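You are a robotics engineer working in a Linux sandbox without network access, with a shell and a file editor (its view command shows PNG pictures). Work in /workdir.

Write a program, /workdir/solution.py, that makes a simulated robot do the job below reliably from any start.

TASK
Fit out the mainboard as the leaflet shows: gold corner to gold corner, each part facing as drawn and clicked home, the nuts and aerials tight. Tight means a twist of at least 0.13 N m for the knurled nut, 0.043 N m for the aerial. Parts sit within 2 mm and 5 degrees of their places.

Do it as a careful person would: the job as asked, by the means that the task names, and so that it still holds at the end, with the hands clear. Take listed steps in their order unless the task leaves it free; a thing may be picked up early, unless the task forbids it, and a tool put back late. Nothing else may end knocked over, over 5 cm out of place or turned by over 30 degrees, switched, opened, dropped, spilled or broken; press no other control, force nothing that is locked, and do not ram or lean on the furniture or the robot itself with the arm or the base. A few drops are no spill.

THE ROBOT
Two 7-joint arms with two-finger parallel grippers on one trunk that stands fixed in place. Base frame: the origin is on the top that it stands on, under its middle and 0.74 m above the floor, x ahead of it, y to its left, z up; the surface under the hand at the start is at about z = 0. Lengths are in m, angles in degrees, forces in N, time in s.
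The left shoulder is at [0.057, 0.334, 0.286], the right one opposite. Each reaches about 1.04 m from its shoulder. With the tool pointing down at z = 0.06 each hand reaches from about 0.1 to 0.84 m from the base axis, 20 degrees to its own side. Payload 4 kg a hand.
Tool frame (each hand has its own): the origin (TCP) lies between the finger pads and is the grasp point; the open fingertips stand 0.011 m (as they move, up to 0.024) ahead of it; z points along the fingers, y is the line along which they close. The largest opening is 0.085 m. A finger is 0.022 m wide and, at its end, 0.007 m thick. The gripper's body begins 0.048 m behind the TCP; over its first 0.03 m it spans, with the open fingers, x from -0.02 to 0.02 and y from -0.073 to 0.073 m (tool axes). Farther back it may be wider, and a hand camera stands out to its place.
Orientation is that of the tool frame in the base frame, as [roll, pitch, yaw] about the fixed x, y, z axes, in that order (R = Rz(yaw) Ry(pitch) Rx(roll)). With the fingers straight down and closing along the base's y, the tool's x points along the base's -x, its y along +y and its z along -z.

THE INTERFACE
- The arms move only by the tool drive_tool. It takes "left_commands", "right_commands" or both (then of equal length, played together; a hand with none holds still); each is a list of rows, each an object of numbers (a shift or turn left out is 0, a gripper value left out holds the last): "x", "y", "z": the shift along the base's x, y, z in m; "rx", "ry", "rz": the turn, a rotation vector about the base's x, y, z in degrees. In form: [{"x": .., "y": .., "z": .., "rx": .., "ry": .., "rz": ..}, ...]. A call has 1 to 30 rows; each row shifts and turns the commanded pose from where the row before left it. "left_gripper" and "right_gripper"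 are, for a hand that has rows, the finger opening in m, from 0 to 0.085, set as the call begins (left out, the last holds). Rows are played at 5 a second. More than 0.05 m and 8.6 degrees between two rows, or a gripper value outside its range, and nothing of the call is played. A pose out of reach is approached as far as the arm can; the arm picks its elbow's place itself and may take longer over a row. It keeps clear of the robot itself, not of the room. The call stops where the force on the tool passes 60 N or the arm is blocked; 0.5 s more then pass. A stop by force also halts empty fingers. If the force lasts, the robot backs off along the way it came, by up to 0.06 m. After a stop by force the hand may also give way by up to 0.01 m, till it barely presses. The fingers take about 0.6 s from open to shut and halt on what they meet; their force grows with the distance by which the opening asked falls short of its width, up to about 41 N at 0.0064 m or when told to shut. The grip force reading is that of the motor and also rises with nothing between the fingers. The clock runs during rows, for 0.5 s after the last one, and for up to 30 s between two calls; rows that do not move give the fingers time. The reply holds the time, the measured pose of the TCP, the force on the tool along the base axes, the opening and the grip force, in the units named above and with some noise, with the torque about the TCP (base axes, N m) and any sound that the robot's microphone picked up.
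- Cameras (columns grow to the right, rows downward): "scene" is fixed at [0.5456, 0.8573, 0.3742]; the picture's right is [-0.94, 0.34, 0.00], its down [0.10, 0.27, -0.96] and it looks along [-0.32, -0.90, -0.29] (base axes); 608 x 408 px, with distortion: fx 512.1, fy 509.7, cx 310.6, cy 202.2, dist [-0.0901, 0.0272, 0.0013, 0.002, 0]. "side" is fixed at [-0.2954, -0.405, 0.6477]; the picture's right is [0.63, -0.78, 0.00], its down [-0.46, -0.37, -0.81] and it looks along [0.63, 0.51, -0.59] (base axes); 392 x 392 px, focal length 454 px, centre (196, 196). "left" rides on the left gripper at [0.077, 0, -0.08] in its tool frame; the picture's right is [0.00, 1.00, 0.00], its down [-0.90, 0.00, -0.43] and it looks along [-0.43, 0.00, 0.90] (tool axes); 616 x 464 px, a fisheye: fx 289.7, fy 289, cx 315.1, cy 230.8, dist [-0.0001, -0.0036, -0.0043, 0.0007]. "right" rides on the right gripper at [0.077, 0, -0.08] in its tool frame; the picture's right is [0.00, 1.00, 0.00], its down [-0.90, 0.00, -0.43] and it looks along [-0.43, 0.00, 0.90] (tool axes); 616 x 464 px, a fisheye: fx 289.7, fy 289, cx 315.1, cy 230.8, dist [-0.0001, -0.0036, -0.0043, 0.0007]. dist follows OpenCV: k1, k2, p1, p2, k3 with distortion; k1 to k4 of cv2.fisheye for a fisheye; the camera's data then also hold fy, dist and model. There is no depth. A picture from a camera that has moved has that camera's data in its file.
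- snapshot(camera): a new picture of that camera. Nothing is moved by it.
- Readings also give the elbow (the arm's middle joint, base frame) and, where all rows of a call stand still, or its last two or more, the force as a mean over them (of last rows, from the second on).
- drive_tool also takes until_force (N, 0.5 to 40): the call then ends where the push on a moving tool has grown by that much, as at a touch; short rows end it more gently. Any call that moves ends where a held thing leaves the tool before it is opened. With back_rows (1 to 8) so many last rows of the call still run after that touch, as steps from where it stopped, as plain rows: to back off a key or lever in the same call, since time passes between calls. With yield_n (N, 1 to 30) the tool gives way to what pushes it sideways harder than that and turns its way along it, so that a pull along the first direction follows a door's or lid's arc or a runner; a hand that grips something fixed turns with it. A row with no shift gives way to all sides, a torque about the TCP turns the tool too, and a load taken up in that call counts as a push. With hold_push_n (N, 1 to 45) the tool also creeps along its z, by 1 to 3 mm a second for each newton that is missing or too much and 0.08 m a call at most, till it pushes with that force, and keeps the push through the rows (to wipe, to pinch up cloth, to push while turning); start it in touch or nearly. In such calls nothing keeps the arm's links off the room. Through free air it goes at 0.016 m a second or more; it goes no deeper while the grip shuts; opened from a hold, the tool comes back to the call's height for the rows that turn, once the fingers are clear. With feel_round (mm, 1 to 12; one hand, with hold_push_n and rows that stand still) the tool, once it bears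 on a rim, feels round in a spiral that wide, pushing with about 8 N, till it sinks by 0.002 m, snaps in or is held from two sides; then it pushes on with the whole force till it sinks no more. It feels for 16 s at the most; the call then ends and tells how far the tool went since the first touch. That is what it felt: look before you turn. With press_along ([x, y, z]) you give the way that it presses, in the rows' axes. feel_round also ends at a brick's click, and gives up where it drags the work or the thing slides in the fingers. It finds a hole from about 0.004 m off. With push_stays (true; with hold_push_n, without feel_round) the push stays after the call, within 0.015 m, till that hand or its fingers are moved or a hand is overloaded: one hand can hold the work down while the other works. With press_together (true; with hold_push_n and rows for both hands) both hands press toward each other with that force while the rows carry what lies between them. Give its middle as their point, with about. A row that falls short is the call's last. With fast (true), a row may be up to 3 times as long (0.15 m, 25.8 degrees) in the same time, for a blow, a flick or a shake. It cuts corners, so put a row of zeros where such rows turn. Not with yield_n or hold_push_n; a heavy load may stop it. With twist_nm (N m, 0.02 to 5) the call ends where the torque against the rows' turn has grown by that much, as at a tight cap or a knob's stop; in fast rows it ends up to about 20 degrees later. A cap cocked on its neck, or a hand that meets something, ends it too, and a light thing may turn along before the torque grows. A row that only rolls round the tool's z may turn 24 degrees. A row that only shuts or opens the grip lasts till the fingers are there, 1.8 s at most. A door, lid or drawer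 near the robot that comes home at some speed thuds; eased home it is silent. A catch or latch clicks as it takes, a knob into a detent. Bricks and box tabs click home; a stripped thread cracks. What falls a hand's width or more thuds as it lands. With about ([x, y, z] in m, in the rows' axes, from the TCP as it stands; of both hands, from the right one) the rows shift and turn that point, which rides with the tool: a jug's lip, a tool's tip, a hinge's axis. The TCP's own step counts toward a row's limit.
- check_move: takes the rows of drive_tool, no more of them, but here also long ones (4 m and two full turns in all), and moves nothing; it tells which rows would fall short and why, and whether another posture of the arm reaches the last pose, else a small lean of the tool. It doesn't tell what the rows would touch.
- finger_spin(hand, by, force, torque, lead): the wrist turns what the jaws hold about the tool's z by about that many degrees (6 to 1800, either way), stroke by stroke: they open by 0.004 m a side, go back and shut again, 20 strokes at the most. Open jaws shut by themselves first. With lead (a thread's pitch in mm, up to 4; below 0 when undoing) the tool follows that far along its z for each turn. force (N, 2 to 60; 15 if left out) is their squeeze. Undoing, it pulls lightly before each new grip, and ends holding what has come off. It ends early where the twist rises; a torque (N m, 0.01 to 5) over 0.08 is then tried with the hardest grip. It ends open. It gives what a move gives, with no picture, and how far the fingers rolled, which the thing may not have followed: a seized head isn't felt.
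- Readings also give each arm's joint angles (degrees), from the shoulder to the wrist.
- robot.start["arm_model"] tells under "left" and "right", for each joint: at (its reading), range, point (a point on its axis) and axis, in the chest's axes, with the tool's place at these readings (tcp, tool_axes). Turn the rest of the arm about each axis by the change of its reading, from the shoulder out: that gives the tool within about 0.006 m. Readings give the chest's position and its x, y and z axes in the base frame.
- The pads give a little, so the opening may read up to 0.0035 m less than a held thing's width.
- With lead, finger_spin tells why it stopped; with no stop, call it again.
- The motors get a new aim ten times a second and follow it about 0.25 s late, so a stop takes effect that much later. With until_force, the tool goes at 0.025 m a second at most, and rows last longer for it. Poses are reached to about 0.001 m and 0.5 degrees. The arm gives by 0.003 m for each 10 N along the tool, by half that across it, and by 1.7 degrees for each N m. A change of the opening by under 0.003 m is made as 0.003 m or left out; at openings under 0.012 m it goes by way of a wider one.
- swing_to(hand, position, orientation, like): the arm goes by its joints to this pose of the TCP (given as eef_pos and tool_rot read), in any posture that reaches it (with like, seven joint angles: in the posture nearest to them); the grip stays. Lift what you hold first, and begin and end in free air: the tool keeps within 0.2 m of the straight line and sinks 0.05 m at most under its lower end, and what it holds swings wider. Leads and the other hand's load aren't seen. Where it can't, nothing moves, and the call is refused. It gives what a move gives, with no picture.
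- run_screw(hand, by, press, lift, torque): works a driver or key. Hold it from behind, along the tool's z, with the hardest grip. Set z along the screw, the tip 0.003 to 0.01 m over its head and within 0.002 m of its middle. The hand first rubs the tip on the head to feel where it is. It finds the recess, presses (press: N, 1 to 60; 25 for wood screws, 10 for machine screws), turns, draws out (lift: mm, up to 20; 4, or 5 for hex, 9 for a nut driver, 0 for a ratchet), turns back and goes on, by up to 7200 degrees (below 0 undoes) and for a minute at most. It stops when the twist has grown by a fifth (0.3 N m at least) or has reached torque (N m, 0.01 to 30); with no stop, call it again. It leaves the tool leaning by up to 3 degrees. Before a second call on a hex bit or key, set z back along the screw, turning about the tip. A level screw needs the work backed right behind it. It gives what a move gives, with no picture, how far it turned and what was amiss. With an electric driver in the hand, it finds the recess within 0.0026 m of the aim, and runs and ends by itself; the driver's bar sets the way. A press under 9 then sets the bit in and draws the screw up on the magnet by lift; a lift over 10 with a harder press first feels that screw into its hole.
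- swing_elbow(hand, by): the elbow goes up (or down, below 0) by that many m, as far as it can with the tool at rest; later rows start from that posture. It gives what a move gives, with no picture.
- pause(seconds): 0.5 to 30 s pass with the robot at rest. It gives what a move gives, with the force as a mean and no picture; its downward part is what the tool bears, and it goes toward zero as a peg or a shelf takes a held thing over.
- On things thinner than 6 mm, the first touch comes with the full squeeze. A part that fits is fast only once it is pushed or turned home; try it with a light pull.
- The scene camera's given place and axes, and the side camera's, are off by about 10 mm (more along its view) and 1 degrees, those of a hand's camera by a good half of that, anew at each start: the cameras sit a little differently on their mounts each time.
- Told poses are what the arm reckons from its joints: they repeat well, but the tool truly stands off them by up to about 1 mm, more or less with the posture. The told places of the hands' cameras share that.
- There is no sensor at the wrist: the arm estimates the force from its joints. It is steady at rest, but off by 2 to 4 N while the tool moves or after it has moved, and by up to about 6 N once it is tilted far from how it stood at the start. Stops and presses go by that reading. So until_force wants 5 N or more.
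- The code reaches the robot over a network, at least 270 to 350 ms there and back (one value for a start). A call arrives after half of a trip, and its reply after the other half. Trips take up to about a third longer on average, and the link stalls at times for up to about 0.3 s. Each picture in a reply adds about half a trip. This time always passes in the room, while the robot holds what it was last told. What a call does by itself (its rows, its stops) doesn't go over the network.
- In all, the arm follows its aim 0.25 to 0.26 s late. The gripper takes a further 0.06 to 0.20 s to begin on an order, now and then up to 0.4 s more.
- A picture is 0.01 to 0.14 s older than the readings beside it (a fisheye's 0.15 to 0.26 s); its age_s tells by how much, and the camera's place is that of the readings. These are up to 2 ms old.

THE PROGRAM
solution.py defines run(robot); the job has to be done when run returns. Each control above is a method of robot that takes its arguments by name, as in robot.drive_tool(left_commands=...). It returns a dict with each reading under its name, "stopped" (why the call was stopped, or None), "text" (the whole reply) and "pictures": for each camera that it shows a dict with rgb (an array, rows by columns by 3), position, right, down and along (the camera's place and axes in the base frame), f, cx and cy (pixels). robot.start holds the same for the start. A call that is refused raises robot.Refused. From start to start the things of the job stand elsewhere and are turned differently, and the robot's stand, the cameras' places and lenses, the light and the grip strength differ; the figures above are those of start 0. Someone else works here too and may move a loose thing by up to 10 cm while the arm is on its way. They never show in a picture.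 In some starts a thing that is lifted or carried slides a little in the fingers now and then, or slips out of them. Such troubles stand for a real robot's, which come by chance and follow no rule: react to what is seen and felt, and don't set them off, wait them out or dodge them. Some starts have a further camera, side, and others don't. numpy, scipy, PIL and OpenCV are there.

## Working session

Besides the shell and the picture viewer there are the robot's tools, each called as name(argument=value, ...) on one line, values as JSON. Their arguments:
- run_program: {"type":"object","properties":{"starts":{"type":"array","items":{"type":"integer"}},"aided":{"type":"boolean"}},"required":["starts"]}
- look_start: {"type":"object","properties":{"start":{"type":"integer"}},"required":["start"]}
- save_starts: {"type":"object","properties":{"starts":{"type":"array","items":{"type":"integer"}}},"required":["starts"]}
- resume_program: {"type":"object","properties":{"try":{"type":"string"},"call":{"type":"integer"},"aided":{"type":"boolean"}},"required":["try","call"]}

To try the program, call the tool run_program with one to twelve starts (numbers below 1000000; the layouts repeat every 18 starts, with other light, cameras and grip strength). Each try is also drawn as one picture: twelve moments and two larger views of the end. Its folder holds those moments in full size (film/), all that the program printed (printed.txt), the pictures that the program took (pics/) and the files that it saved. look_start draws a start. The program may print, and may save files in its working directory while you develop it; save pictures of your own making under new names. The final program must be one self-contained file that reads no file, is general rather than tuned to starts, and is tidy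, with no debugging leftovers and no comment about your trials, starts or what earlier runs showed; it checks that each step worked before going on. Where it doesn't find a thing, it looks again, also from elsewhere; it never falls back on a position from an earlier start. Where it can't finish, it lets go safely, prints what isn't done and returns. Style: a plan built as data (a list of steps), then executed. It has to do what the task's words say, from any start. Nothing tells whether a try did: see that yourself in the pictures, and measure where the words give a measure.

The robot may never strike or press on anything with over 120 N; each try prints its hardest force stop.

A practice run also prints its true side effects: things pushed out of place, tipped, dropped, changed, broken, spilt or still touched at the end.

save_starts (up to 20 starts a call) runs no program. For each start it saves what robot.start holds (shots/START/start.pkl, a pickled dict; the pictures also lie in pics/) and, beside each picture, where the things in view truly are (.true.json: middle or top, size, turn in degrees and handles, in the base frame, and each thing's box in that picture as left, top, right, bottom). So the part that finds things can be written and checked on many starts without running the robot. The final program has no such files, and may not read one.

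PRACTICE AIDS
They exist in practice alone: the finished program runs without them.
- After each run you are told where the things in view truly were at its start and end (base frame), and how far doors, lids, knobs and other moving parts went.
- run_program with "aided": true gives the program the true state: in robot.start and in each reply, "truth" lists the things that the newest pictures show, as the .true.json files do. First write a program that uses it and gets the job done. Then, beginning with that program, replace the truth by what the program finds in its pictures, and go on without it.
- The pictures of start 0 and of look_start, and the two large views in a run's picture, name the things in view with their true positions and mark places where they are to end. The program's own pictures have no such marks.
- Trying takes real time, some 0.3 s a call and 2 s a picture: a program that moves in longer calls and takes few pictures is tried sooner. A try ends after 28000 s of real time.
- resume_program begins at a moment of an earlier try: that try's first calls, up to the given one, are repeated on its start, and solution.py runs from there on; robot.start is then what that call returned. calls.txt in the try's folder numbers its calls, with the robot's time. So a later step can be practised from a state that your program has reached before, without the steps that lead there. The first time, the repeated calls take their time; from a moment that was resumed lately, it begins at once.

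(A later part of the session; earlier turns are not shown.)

```bash
cd /workdir && ls && wc -l src/*.py tools/*.py && cat src/10_geom.py src/20_kin.py src/30_shape.py
```

```text
pics
runs
shots
solution.py
src
src_029
start0
tmp
tools
    90 src/10_geom.py
    76 src/20_kin.py
   189 src/30_shape.py
    82 src/40_things.py
   111 src/45_kinds.py
   227 src/50_see.py
   146 src/55_find.py
   155 src/60_rig.py
   277 src/70_bench.py
   174 src/80_plan.py
   373 src/90_job.py
    19 tools/b8.py
    30 tools/base.py
    44 tools/calib.py
    30 tools/cam.py
    46 tools/dev.py
    29 tools/dims.py
    50 tools/exp.py
    81 tools/exp2.py
    59 tools/lib.py
    47 tools/meas.py
    15 tools/mont.py
    10 tools/pk.py
    11 tools/side.py
     3 tools/sub.py
     7 tools/truth.py
    20 tools/vis.py
  2401 total
import itertools
from collections import namedtuple
from contextlib import suppress
from dataclasses import dataclass
from functools import cached_property, lru_cache, partial

import cv2
import numpy as np
from scipy.ndimage import gaussian_filter1d
from scipy.optimize import least_squares
from scipy.spatial.transform import Rotation

MM = 0.001
HANDS = ("left", "right")
OTHER = {"left": "right", "right": "left"}


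class Trouble(Exception):
    """A step went wrong in a way that a fresh attempt may put right."""


# ---------------------------------------------------------------- poses (4 x 4, metres)

def shift(x=0.0, y=0.0, z=0.0):
    pose = np.eye(4)
    pose[:3, 3] = x, y, z
    return pose


def shift_mm(x=0.0, y=0.0, z=0.0):
    return shift(x * MM, y * MM, z * MM)


def turn(axis, degrees):
    pose = np.eye(4)
    i, j = {"x": (1, 2), "y": (2, 0), "z": (0, 1)}[axis]
    c, s = np.cos(np.radians(degrees)), np.sin(np.radians(degrees))
    pose[i, i], pose[i, j], pose[j, i], pose[j, j] = c, -s, s, c
    return pose


def pose_of(position, rotation):
    pose = np.eye(4)
    pose[:3, :3], pose[:3, 3] = rotation, position
    return pose


def inv(pose):
    return pose_of(-pose[:3, :3].T @ pose[:3, 3], pose[:3, :3].T)


def apply(pose, points):
    return np.asarray(points, float) @ pose[:3, :3].T + pose[:3, 3]


def twist_pose(twist):
    """The pose that a shift (m) and a rotation vector (rad) make."""
    return pose_of(twist[:3], cv2.Rodrigues(np.array(twist[3:6], float))[0])


def pose_twist(pose):
    return np.r_[pose[:3, 3], Rotation.from_matrix(pose[:3, :3]).as_rotvec()]


def apart(a, b):
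    """Distance (m) and angle (degrees) between two poses."""
    twist = pose_twist(inv(a) @ b)
    return np.linalg.norm(twist[:3]), np.degrees(np.linalg.norm(twist[3:]))


def yaw_of(pose):
    return np.degrees(np.arctan2(pose[1, 0], pose[0, 0]))


def unit(vectors):
    vectors = np.asarray(vectors, float)
    return vectors / (np.linalg.norm(vectors, axis=-1, keepdims=True) + 1e-12)


def raised(pose, height):
    return shift(z=height) @ pose


def tool_pose(reply, hand):
    rotation = Rotation.from_euler("xyz", reply[hand + "_tool_rot"], degrees=True)
    return pose_of(reply[hand + "_eef_pos"], rotation.as_matrix())


DOWN = turn("y", 180)


# ---------------------------------------------------------------- arm kinematics

class Chain:
    """One arm's joints, to choose postures with the elbow high and no joint near its stop."""

    def __init__(self, start, hand):
        model = start["arm_model"][hand]
        chest = pose_of(start["chest position"], np.array(start["chest axes"]).T)
        self.side = 1 if hand == "left" else -1
        self.zero = np.radians(model["at"])
        self.limits = np.radians(model["range"])
        self.points = apply(chest, model["point"])
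        self.axes = unit(np.array(model["axis"]) @ chest[:3, :3].T)
        self.tool = chest @ pose_of(model["tcp"], Rotation.from_matrix(np.array(model["tool_axes"]).T).as_matrix())
        self.cross = np.array([np.cross(np.eye(3), axis) for axis in self.axes])

    def forward(self, q):
        """Tool rotations and positions, joint points and joint axes for rows of joint angles."""
        rotation, offset = np.tile(np.eye(3), (len(q), 1, 1)), np.zeros((len(q), 3))
        points, axes = [], []
        for k, cross in enumerate(self.cross):
            points.append(rotation @ self.points[k] + offset)
            axes.append(rotation @ self.axes[k])
            angle = (q[:, k] - self.zero[k])[:, None, None]
            rotation = rotation @ (np.eye(3) + np.sin(angle) * cross + (1 - np.cos(angle)) * (cross @ cross))
            offset = points[k] - rotation @ self.points[k]
        return (rotation @ self.tool[:3, :3], rotation @ self.tool[:3, 3] + offset,
                np.stack(points, 1), np.stack(axes, 1))

    def solve(self, targets, seeds, rounds=25):
        """Joint angles that reach the target (or each its own target) from the seeds, and which got there."""
        q = np.array(seeds, float)
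        freedom = np.array([1, 1, 0.15, 1, 1, 1, 1])
        for _ in range(rounds):
            rotation, position, points, axes = self.forward(q)
            spin = Rotation.from_matrix(targets[..., :3, :3] @ rotation.transpose(0, 2, 1)).as_rotvec()
            error = np.c_[targets[..., :3, 3] - position, 0.3 * spin]
            miss = np.linalg.norm(error, axis=1)
            if miss.max() < 3e-4:
                break
            jac = np.concatenate([np.cross(axes, position[:, None] - points), 0.3 * axes], 2) * freedom[:, None]
            gram = jac.transpose(0, 2, 1) @ jac + 2e-4 * np.eye(6)
            step = (jac @ np.linalg.solve(gram, error[..., None]))[..., 0] * freedom
            q += step / np.maximum(1, np.abs(step).max(1, keepdims=True) / 0.6)
        return q, miss < 1e-3

    def strain(self, q):
        """How awkward postures are; infinite where they are not to be used."""
        margin = np.degrees(np.minimum(q - self.limits[:, 0], self.limits[:, 1] - q))
        _, tool, points, _ = self.forward(q)
        elbow = points[:, 3]
        cost = (np.clip(1 - margin / [22, 22, 22, 22, 22, 22, 70], 0, None) ** 2).sum(1) * 3
        cost += np.clip(0.58 - elbow[:, 2], 0, None) * 4 + np.clip(0.22 - self.side * elbow[:, 1], 0, None) * 8
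        cost += np.clip(1 - np.abs(np.degrees(q[:, 5])) / 20, 0, None) + 0.5 * (q[:, 5] < 0)
        cost += np.clip(1 - np.degrees(q[:, 3]) / 35, 0, None) * 3 + np.clip(-3 * self.side * tool[:, 1], 0, None)
        return np.where((margin.min(1) > 3) & (elbow[:, 2] > 0.27), cost, np.inf)

    def postures(self, poses):
        """For each tool pose the easiest posture and its strain."""
        poses = np.array(poses).reshape(-1, 4, 4)
        reach = poses[:, :3, 3] - 0.25 * poses[:, :3, 2] - self.points[1]
        swivels = np.radians([40, 15, -15, -40])
        seeds = np.array([[-0.7 * swivel, 0.6, swivel, 1.7, -0.5 * swivel, 1.0, spin]
                          for swivel in swivels for spin in (-1.5, 1.5)])
        seeds = seeds + np.outer(np.arctan2(reach[:, 1], reach[:, 0]) * self.axes[0][2], np.eye(7)[0])[:, None]
        q, reached = self.solve(np.repeat(poses, seeds.shape[1], 0), seeds.reshape(-1, 7), 15)
        q = (q + np.pi) % (2 * np.pi) - np.pi
        strains = np.where(reached, self.strain(q), np.inf).reshape(len(poses), -1)
        return q.reshape(len(poses), -1, 7)[np.arange(len(poses)), strains.argmin(1)], strains.min(1)

    def follow(self, q, poses):
        """The posture after passing through the poses."""
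        for pose in poses:
            q = self.solve(pose, [q], 4)[0][0]
        return q


# ---------------------------------------------------------------- shapes made of convex prisms

# A colour is one or two bands. A band runs between two chromas (red over green, green over blue;
# logarithms, with the table's wood at zero) and has a width, a range of lightness (a logarithm, the
# wood again at zero) and a weight.
NEUTRAL = np.float32([-0.15, -0.23])
PLAIN = (-0.19, -0.29, -0.11, -0.18, 0.05)
BLUES = [(-0.32, -0.62, -1.00, -0.95, 0.13, -2.0, 0.2, 1), (-0.18, -0.48, -0.50, -0.65, 0.09, -3.0, -0.3, 0.9)]
COLOURS = {
    "wood": [(-0.02, -0.03, 0.10, 0.12, 0.05, -1.2, 0.6, 1)],
    "grey": [(*PLAIN, -1.4, 0.1, 1), (-0.11, -0.18, 0.00, -0.03, 0.05, -1.8, -0.8, 0.7)],
    "black": [(*PLAIN, -3.0, -0.5, 1), (-0.20, -0.28, 0.05, 0.05, 0.08, -3.0, -1.1, 1)],
    "white": [(*PLAIN, -0.4, 1.0, 1), (-0.11, -0.18, -0.03, -0.06, 0.05, -0.8, -0.2, 0.5)],
    "metal": [(*PLAIN, -1.3, 1.0, 1), (-0.11, -0.18, 0.00, -0.02, 0.04, -1.2, -0.4, 0.6)],
    "shiny": [(*PLAIN, -1.3, 1.0, 1), (-0.02, -0.03, 0.06, 0.10, 0.05, -0.9, -0.35, 1)],
    "mirror": [(*PLAIN, -1.2, 1.0, 1), (-0.11, -0.20, 0.12, -0.12, 0.06, -1.2, -0.3, 1)],
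    "dull": [(-0.12, -0.28, 0.04, 0.04, 0.08, -3.0, -0.2, 1)],
    "any": [(-0.30, -0.45, 0.05, 0.05, 0.40, -3.0, 1.0, 0.75)],
    "green": [(-0.33, -0.10, -1.10, 0.08, 0.10, -2.0, 0.2, 1)],
    "teal": [(-0.30, -0.15, -1.00, -0.10, 0.10, -2.0, 0.1, 1)],
    "blue": BLUES,
    "navy": BLUES,
    "red": [(0.30, -0.22, 1.10, -0.05, 0.11, -2.0, 0.3, 1)],
    "orange": [(0.26, 0.16, 0.66, 0.76, 0.10, -1.5, 0.4, 1)],
    "gold": [(-0.02, 0.28, 0.25, 1.20, 0.09, -1.3, 0.5, 1)],
}
COLOUR_TABLE = np.float32([(bands[0], bands[-1]) for bands in COLOURS.values()])
WOOD, SHINY = (list(COLOURS).index(name) for name in ("wood", "shiny"))

SPREAD = np.arange(1, 65) * 0.618034 % 1
DIRECTIONS = np.array([(np.cos(2.39996 * k) * np.sqrt(1 - z * z), np.sin(2.39996 * k) * np.sqrt(1 - z * z), z)
                       for k, z in enumerate(np.linspace(-0.996, 0.996, 260))])

Prism = namedtuple("Prism", "outline low high colour axis sharp")
Edges = namedtuple("Edges", "points tangents first second colours")
Skin = namedtuple("Skin", "points normals colours")
Body = namedtuple("Body", "shape pose")


def prism(outline, extent, colour, axis=2, sharp=True):
    """A convex outline (mm, in the two axes that follow the given one) drawn out along an axis."""
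    outline = np.array(outline, float)
    (ax, ay), (bx, by) = outline[1] - outline[0], outline[2] - outline[1]
    outline = outline if ax * by > ay * bx else outline[::-1]
    return Prism(outline * MM, min(extent) * MM, max(extent) * MM, list(COLOURS).index(colour), axis, sharp)


def box(x, y, z, colour, sharp=True):
    return prism([(x[0], y[0]), (x[1], y[0]), (x[1], y[1]), (x[0], y[1])], z, colour, sharp=sharp)


def span(middle, size):
    return middle - size / 2, middle + size / 2


def rod(middle, radius, extent, colour, axis=2, sharp=True):
    angles = np.arange(16) * np.pi / 8
    return prism(middle + 1.006 * radius * np.c_[np.cos(angles), np.sin(angles)], extent, colour, axis, sharp)


def walls(x, y, z, thickness, colour):
    return [box((x[0], x[0] + thickness), y, z, colour), box((x[1] - thickness, x[1]), y, z, colour),
            box(x, (y[0], y[0] + thickness), z, colour), box(x, (y[1] - thickness, y[1]), z, colour)]


def spaced(start, end, spacing):
    """Evenly spaced points between two ends, half a step away from each."""
    count = max(1, int(round(np.linalg.norm(np.subtract(end, start)) / spacing)))
    return start + np.multiply.outer((np.arange(count) + 0.5) / count, np.subtract(end, start))


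def select(samples, rows):
    return type(samples)(*(column[rows] for column in samples))


def prism_samples(solid, spacing):
    """The corners, bounding planes, edge samples and skin samples of one prism."""
    outline, up = solid.outline, np.array([0.0, 0.0, 1.0])
    along = unit(np.roll(outline, -1, 0) - outline)
    sides = np.c_[along[:, 1], -along[:, 0], np.zeros(len(outline))]
    below, above = (np.c_[outline, np.full(len(outline), z)] for z in (solid.low, solid.high))
    normals = np.r_[sides, [-up, up]]
    offsets = np.r_[(sides * below).sum(1), -solid.low, solid.high]
    edges, skin = [], []
    for k, side in enumerate(sides):
        after = (k + 1) % len(sides)
        lines = [(below[k], below[after], -up), (above[k], above[after], up), (below[k], above[k], sides[k - 1])]
        for start, end, other in lines:
            if solid.sharp and np.linalg.norm(end - start) > 1.05 * MM:
                edges += [(point, unit(end - start), side, other) for point in spaced(start, end, spacing)]
        for foot in spaced(below[k], below[after], spacing):
            skin += [(point, side) for point in spaced(foot, foot + up * (solid.high - solid.low), spacing)]
    for xy in itertools.product(*(spaced(low, high, spacing) for low, high in zip(outline.min(0), outline.max(0)))):
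        if (sides[:, :2] @ xy < offsets[:-2]).all():
            skin += [((*xy, solid.low), -up), ((*xy, solid.high), up)]
    order = np.roll([0, 1, 2], solid.axis + 1)
    return (np.r_[below, above][:, order], np.c_[normals[:, order], offsets],
            np.array(edges).reshape(-1, 4, 3)[..., order], np.array(skin)[..., order])


class Shape:
    """A rigid thing's geometry: planes for sight lines and clearances, samples to match with pictures."""

    def __init__(self, solids, spacing):
        corners, planes, edges, skin = zip(*(prism_samples(solid, spacing * MM) for solid in solids))
        colours = np.array([solid.colour for solid in solids])
        self.solids, self.spacing, self.blocks = solids, spacing, corners
        self.corners, self.planes = np.concatenate(corners), np.concatenate(planes)
        self.firsts = np.cumsum([0] + [len(group) for group in planes[:-1]])
        self.middle = (self.corners.min(0) + self.corners.max(0)) / 2
        self.size = np.ptp(self.corners, axis=0)
        self.radius = np.linalg.norm(self.size) / 2
        owners = np.repeat(np.arange(len(solids)), [len(group) for group in edges])
        self.edges = Edges(*np.concatenate(edges).transpose(1, 0, 2), colours[owners])
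        depths = self.depths(self.edges.points)
        depths[np.arange(len(owners)), owners] = 1
        seam = (depths < 1e-5) & (colours == colours[owners][:, None])
        self.edges = select(self.edges, ~seam.any(1) & (depths.min(1) > -1e-5))
        self.skin = Skin(*np.concatenate(skin).transpose(1, 0, 2), np.repeat(colours, [len(group) for group in skin]))
        self.skin = select(self.skin, self.depths(self.skin.points + 0.1 * MM * self.skin.normals).min(1) > 0)
        self.cloud = np.r_[self.corners, self.edges.points, self.skin.points]
        self.sparse = np.r_[self.corners, self.skin.points[::1 + len(self.skin.points) // 400]]
        self.halo = np.clip(0.12 * np.median(self.size), 3 * MM, 12 * MM)

    @cached_property
    def sketches(self):
        """For each of the directions: some skin points in sight, then some points just outside the outline."""
        skin, edges, points, colours = self.skin, self.edges, [], []
        for sight in DIRECTIONS:
            eye = self.middle + 0.4 * sight
            inside = np.flatnonzero((skin.normals @ sight > 0.05) & (skin.colours != SHINY))
            inside = inside[~self.hides(eye, skin.points[inside] + 0.2 * MM * sight)]
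            areas = skin.normals[inside] @ sight
            odds = np.cumsum(areas / np.sqrt(np.bincount(skin.colours[inside], areas)[skin.colours[inside]]))
            inside = inside[np.searchsorted(odds, SPREAD * odds[-1])]
            outward = unit(np.cross(edges.tangents, sight))
            outward *= np.sign((outward * (edges.first + edges.second)).sum(1, keepdims=True))
            around = edges.points + self.halo * outward
            outside = np.flatnonzero((edges.first @ sight > 0) != (edges.second @ sight > 0))
            outside = outside[~self.hides(eye, 2 * around[outside] - 0.5 * self.halo * outward[outside] - eye)]
            outside = outside[(SPREAD * len(outside)).astype(int)]
            points.append([skin.points[inside], around[outside]])
            colours.append([skin.colours[inside], edges.colours[outside]])
        return np.float32(points), np.array(colours)

    def depths(self, points):
        """How far each point lies outside each prism (negative inside)."""
        return np.maximum.reduceat(points @ self.planes[:, :3].T - self.planes[:, 3], self.firsts, axis=-1)

    def hides(self, eye, points):
        """Whether the sight line from the eye to each point passes through the shape."""
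        near = (self.planes[:, :3] @ eye - self.planes[:, 3] + 0.04 * MM).astype(np.float32)
        far = (points @ self.planes[:, :3].T - self.planes[:, 3] + 0.04 * MM).astype(np.float32)
        crossing = near / (near - far + np.float32(1e-12))
        enter = np.where(near > 0, np.where(far < 0, crossing, 2), 0)
        leave = np.where((near <= 0) & (far > 0), crossing, 1)
        return (np.maximum.reduceat(enter, self.firsts, axis=1) < np.minimum.reduceat(leave, self.firsts, axis=1)).any(1)


def middle_of(body):
    return apply(body.pose, body.shape.middle)


def finger_reach(opening):
    """How far the fingertips stand ahead of the TCP at an opening (both in mm)."""
    return np.sqrt(57.5 ** 2 - (opening / 2 - 5.7) ** 2) - 33.5


@lru_cache(maxsize=None)
def gripper_shape(opening, with_camera=True):
    """The gripper in its tool frame, at an opening in whole mm."""
    gap, tip = opening / 2, finger_reach(opening)
    solids = [box((-38, 38), (-45, 45), (-200, -64), "black")]
    for side in (-1, 1):
        back = [(gap, tip - 6), (gap + 13, tip - 6), (gap + 15, tip - 36), (gap, tip - 36)]
        link = [(gap + 1, tip - 36), (gap + 16, tip - 35), (gap + 33, tip - 47), (gap + 33, tip - 58), (gap + 1, tip - 50)]
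        crank = [(gap + 1, tip - 44), (gap + 33, tip - 50), (max(64, gap + 33), -58), (64, -80), (6, -80), (5, -62)]
        solids += [box((-11, 11), (side * gap, side * (gap + 7)), (tip - 37.5, tip), "black")]
        solids += [prism(cv2.convexHull(np.float32(outline) * np.float32([side, 1]))[:, 0], span(0, width), "black", 0)
                   for outline, width in ((back, 15), (link, 27), (crank, 39))]
    if with_camera:
        solids.append(box((38, 98), (-21, 21), (-112, -64), "black"))
    return Shape(solids, 6)


def gripper(pose, opening, with_camera=True):
    return Body(gripper_shape(int(round(opening / MM)), with_camera), pose)
```

```bash
cd /workdir && cat src/40_things.py src/45_kinds.py
```

```text
# ---------------------------------------------------------------- the things of the job (mm)
# The board's origin is under the middle of its stand. A part's origin is under its middle, and its
# axes are the board's once it is fitted.

BOARD = Shape([
    box(span(0, 270), span(0, 190), (0, 6.5), "grey"),
    box((-125, 78), span(0, 170), (16, 17.6), "green"),
    *walls(span(-62, 48.7), span(16, 48.7), (17.6, 24.5), 3.8, "white"),
    box(span(-62, 42), span(16, 42), (17.6, 21.8), "white", sharp=False),
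    box(span(-62, 35.3), span(16, 35.3), (21.8, 22), "gold"),
    *[rod((-62, y), 3, (17.6, 42), "metal", sharp=False) for y in (-42, 74)],
    *[box(span(x, 8.3), (-56.5, 80.3), (17.6, 25), "black") for x in (0, 25)],
    *[box(span(x, 7.4), (80.3, 84.7), (17.6, 29.6), "white") for x in (0, 25)],
    *walls(span(63, 16.7), span(35, 57.8), (17.6, 30), 2.8, "white"),
    box(span(63, 12), span(35, 53), (17.6, 20), "white", sharp=False),
    box(span(63, 20), span(-32.5, 25), (17.6, 22.6), "metal"),
    box(span(-60.4, 92), span(-73, 9.8), (17.6, 27), "blue"),
    box(span(-114, 22), span(22.2, 104), (17.6, 33.6), "metal"),
    *[rod((-114, y), 3, (33.6, 42), "gold") for y in (-12, 62)],
    box(span(110, 30), span(-55, 30), (6.5, 19.6), "grey"),
    box(span(110, 15), span(-55, 9.3), (19.6, 27.7), "metal"),
    box(span(110, 13), span(40, 77), (6.5, 26), "black"),
], 5)
FITTINGS = Shape(BOARD.solids[2:], 20)

PROCESSOR = Shape([
    box(span(0, 40), span(0, 40), (0, 1.6), "green"),
    box(span(0, 35), span(0, 35), (1.6, 6), "white"),
    prism([(-17, -17), (-6, -17), (-17, -6)], (6, 6.1), "gold", sharp=False),
], 2.5)

HEAT_SINK = Shape([
    box(span(0, 35), span(0, 35), (0, 3), "orange"),
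    box(span(0, 18), span(0, 134), (3, 5), "metal"),
    box(span(0, 54), span(0, 54), (5, 32), "metal"),
    *[box(span(x, 3), span(y, 3), (32, 38), "metal", sharp=False) for x in (-20, 20) for y in (-20, 20)],
], 4)

NUT = Shape([
    rod((0, 0), 6.5, (0, 17), "metal"),
    rod((0, 0), 10, (17, 28), "metal"),
    *[rod((0, 0), radius, span(z, 0.1), "shiny", sharp=False) for radius, z in ((6.5, -0.05), (10, 16.95), (10, 28.05))],
], 2.5)

FAN = Shape([
    box(span(0, 50), span(0, 50), (0, 14), "black"),
    rod((0, 0), 8, (14, 14.6), "orange"),
    rod((0, 0), 8, (-0.1, 0), "dull", sharp=False),
], 3.5)

MEMORY = Shape([
    box(span(0, 1.6), span(0, 128), (0, 6), "gold"),
    box(span(0, 7.2), (-65.5, 50.5), (6, 34), "red"),
    box(span(0, 7.2), (50.5, 65.5), (6, 34), "white"),
], 3.5)

POWER_MODULE = Shape([
    box(span(0, 10), span(0, 51), (0, 12), "white"),
    box(span(0, 10), span(0, 49.6), (12, 38), "gold"),
    *[box(span(0, 10.2), span(y, 10), (20, 30.5), "grey") for y in (-15, 0, 15)],
], 3)

CARD = Shape([
    box(span(-7, 84), span(6.45, 1.6), (0, 9), "gold"),
    box((-67, 68), span(6.45, 1.6), (9, 64), "blue"),
    box(span(0, 105), (-7.25, 5.65), (13, 61), "blue"),
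    box((-68, -67), (-7.25, 8.5), (9, 68), "any"),
    rod((37, 14.5), 19.5, (-7.5, -7.25), "dull", axis=1),
    rod((37, -14.5), 19.5, (7.25, 7.4), "navy", axis=1, sharp=False),
], 4.5)

STICK = Shape([box(span(0, 9), span(0, 4), (0, 7), "any"), box(span(0, 15.8), span(0, 6.8), (7, 42), "orange")], 2.5)

DRIVE = Shape([
    box(span(0, 7), span(0, 70), (0, 100), "mirror"),
    box(span(0, 7), span(0, 70), (100, 100.1), "metal", sharp=False),
    box((-3.6, -3.5), span(0, 58), (30, 91.5), "teal"),
], 4.5)

AERIAL = Shape([rod((0, 0), 6, (0, 10), "gold"), rod((0, 0), 6, (10, 70), "black")], 3.5)


# ---------------------------------------------------------------- how each kind of part is handled

Site = namedtuple("Site", "axis width point")
Rest = namedtuple("Rest", "shape pose holder play")


@dataclass(eq=False)
class Grip:
    """The tool's pose in a part's frame, the width between the pads there, and how much to avoid it."""
    pose: np.ndarray
    width: float
    cost: float = 0.0


def grip_at(tip, closing, approach, width, cost=0.0):
    """A grip in a part's frame whose fingertips, shut to the width, stand at tip (all in mm)."""
    position = (np.array(tip, float) - np.multiply(approach, finger_reach(width))) * MM
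    return Grip(pose_of(position, np.c_[np.cross(closing, approach), closing, approach]), width * MM, cost)


def from_above(axis, width, height, leans=(0,), offsets=(0,), cost=0.0):
    """Grips from a part's top, with which it can be fitted, closing along its x (0) or y (1) axis."""
    closing, sideways, up = np.eye(3)[[axis, 1 - axis, 2]]
    return [grip_at(offset * sideways + (height + 11 * abs(np.sin(lean))) * up, sign * closing,
                    -np.cos(lean) * up - np.sin(lean) * sideways, width, cost + abs(offset) / 12 + 3 * abs(lean))
            for sign in (1, -1) for offset in offsets for lean in np.radians(leans)]


def sites(axis, width, *points):
    """Places between two faces by which a part can be picked up however it lies."""
    return [Site(axis, width, np.array(point, float)) for point in points]


def lying(shape, rotation, floor=0.0, play=(0, 0)):
    """A thing that lies on a floor; play is how far (mm, degrees) it may be off that height and tilted."""
    return Rest(shape, shift(z=floor - apply(rotation, shape.corners)[:, 2].min()) @ rotation, None, play)


def racked(shape, height, holder):
    """A part that stands upright at a height (mm) with a holder round its foot."""
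    return Rest(Shape([*shape.solids, holder], shape.spacing), shift_mm(z=height), Shape([holder], 4), (0, 0))


UPRIGHT, ON_ITS_SIDE = np.eye(4), turn("y", 90)
TUMBLED = (UPRIGHT, ON_ITS_SIDE, turn("x", 180), turn("y", -90), turn("x", 90), turn("x", -90))
ANY_TURN, LEANS = tuple(range(0, 360, 30)), (0, -14, 14, -27, 27)


@dataclass(eq=False)
class Kind:
    """A kind of part. In mm: how high its seat's rim is, how far the jaws shut, and how deep they try in turn."""
    name: str
    shape: Shape
    grips: list
    sites: list
    rim: float
    rests: list
    turns: tuple = (0,)
    shut: float = 0.0
    depths: tuple = (0.0,)
    beside: str = ""

    def alike(self, pose):
        """The poses that cannot be told from this one."""
        return [pose @ turn("z", angle) for angle in self.turns]

    def tumbled(self, floor, play):
        """All the ways in which the part may have come to lie on a floor."""
        rotations = TUMBLED[:3] if self.turns == ANY_TURN else TUMBLED
        return [lying(self.shape, rotation, floor, play) for rotation in rotations]

    def levelled(self, pose):
        """A pose without the slight tilt that a fit leaves in it; a round part that lies gets its y axis level."""
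        if self.turns == ANY_TURN and abs(pose[2, 2]) < 0.9:
            pose = pose @ turn("z", (np.degrees(np.arctan2(pose[2, 1], pose[2, 0])) + 90) % 180 - 90)
        axis, middle = pose[:3, np.abs(pose[2, :3]).argmax()], apply(pose, self.shape.middle)
        tilt = np.cross(axis * np.sign(axis[2]), [0, 0, 1])
        if np.linalg.norm(tilt) > np.radians(4.5):
            return pose
        return shift(*middle) @ twist_pose(np.r_[0, 0, 0, tilt]) @ shift(*-middle) @ pose


KINDS = {kind.name: kind for kind in (
    Kind("processor", PROCESSOR, from_above(1, 35, 3.1), sites(0, 40, (0, 0, 1)), rim=2.5,
         rests=[racked(PROCESSOR, 18, box(span(0, 36), span(0, 36), (-12, 0), "black"))],
         shut=32, depths=(1.3, 0.6, -0.1, -0.8)),
    Kind("heat sink", HEAT_SINK, from_above(0, 54, 13, LEANS) + from_above(1, 54, 13, LEANS),
         sites(0, 54, (0, 0, 16)) + sites(1, 54, (0, 0, 19)), rim=11, rests=[lying(HEAT_SINK, UPRIGHT)], turns=(0, 180)),
    Kind("knurled nut", NUT, from_above(1, 20, 17.5), sites(1, 13, (0, 0, 3)), rim=9,
         rests=[lying(NUT, ON_ITS_SIDE)], turns=ANY_TURN),
    Kind("fan", FAN, from_above(0, 50, 3, LEANS[:3]), sites(1, 50, (0, 0, 7)) + sites(0, 50, (0, 0, 7)), rim=6,
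         rests=[lying(FAN, UPRIGHT)], turns=(0, 90, 180, 270)),
    Kind("memory module", MEMORY, from_above(0, 7.2, 17, (*LEANS, -38, 38), (0, -12, 12)),
         sites(0, 7.2, (0, -35, 22), (0, 35, 22)) + sites(2, 34, (0, -33, 17), (0, 33, 17)), rim=5,
         rests=[racked(MEMORY, 6, box(span(0, 14), span(0, 138), (0, 12), "grey"))]),
    Kind("power module", POWER_MODULE, from_above(0, 10, 19, LEANS, (0, -12, 12)),
         sites(1, 51, (0, 0, 8), (0, 0, 14)) + sites(2, 38, (0, -15, 19), (0, 0, 19), (0, 15, 19)), rim=10,
         rests=[lying(POWER_MODULE, inv(ON_ITS_SIDE)), racked(POWER_MODULE, 6, box(span(0, 17), span(0, 58), (0, 8), "grey"))]),
    Kind("graphics card", CARD, from_above(1, 14.5, 42, LEANS),
         sites(1, 14.5, (-32, 0, 37), (32, 0, 37)) + sites(2, 64, (-30, 3, 32), (24, 3, 32)), rim=7,
         rests=[racked(CARD, 6, box((-55, 45), (0, 13), (0, 9.5), "any", sharp=False))]),
    Kind("boot stick", STICK, from_above(0, 17, 25, LEANS[:3]) + from_above(1, 8, 25, LEANS[:3], cost=0.3),
         sites(0, 17, (0, 0, 11)) + sites(1, 8, (0, 0, 11)), rim=6,
         rests=[racked(STICK, 6, box(span(0, 24), span(0, 15), (0, 15), "grey"))], beside="memory module"),
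    Kind("drive", DRIVE, from_above(0, 7, 72, LEANS), sites(1, 70, (0, 0, 42)) + sites(0, 7, (0, -20, 42), (0, 20, 42)), rim=16,
         rests=[racked(DRIVE, 6, box(span(0, 14), span(0, 77), (0, 17), "grey"))], beside="memory module"),
    Kind("aerial", AERIAL, from_above(1, 12, 46), sites(1, 12, (0, 0, 24)), rim=8,
         rests=[lying(AERIAL, UPRIGHT, 6 * MM)], turns=ANY_TURN),
)}
```

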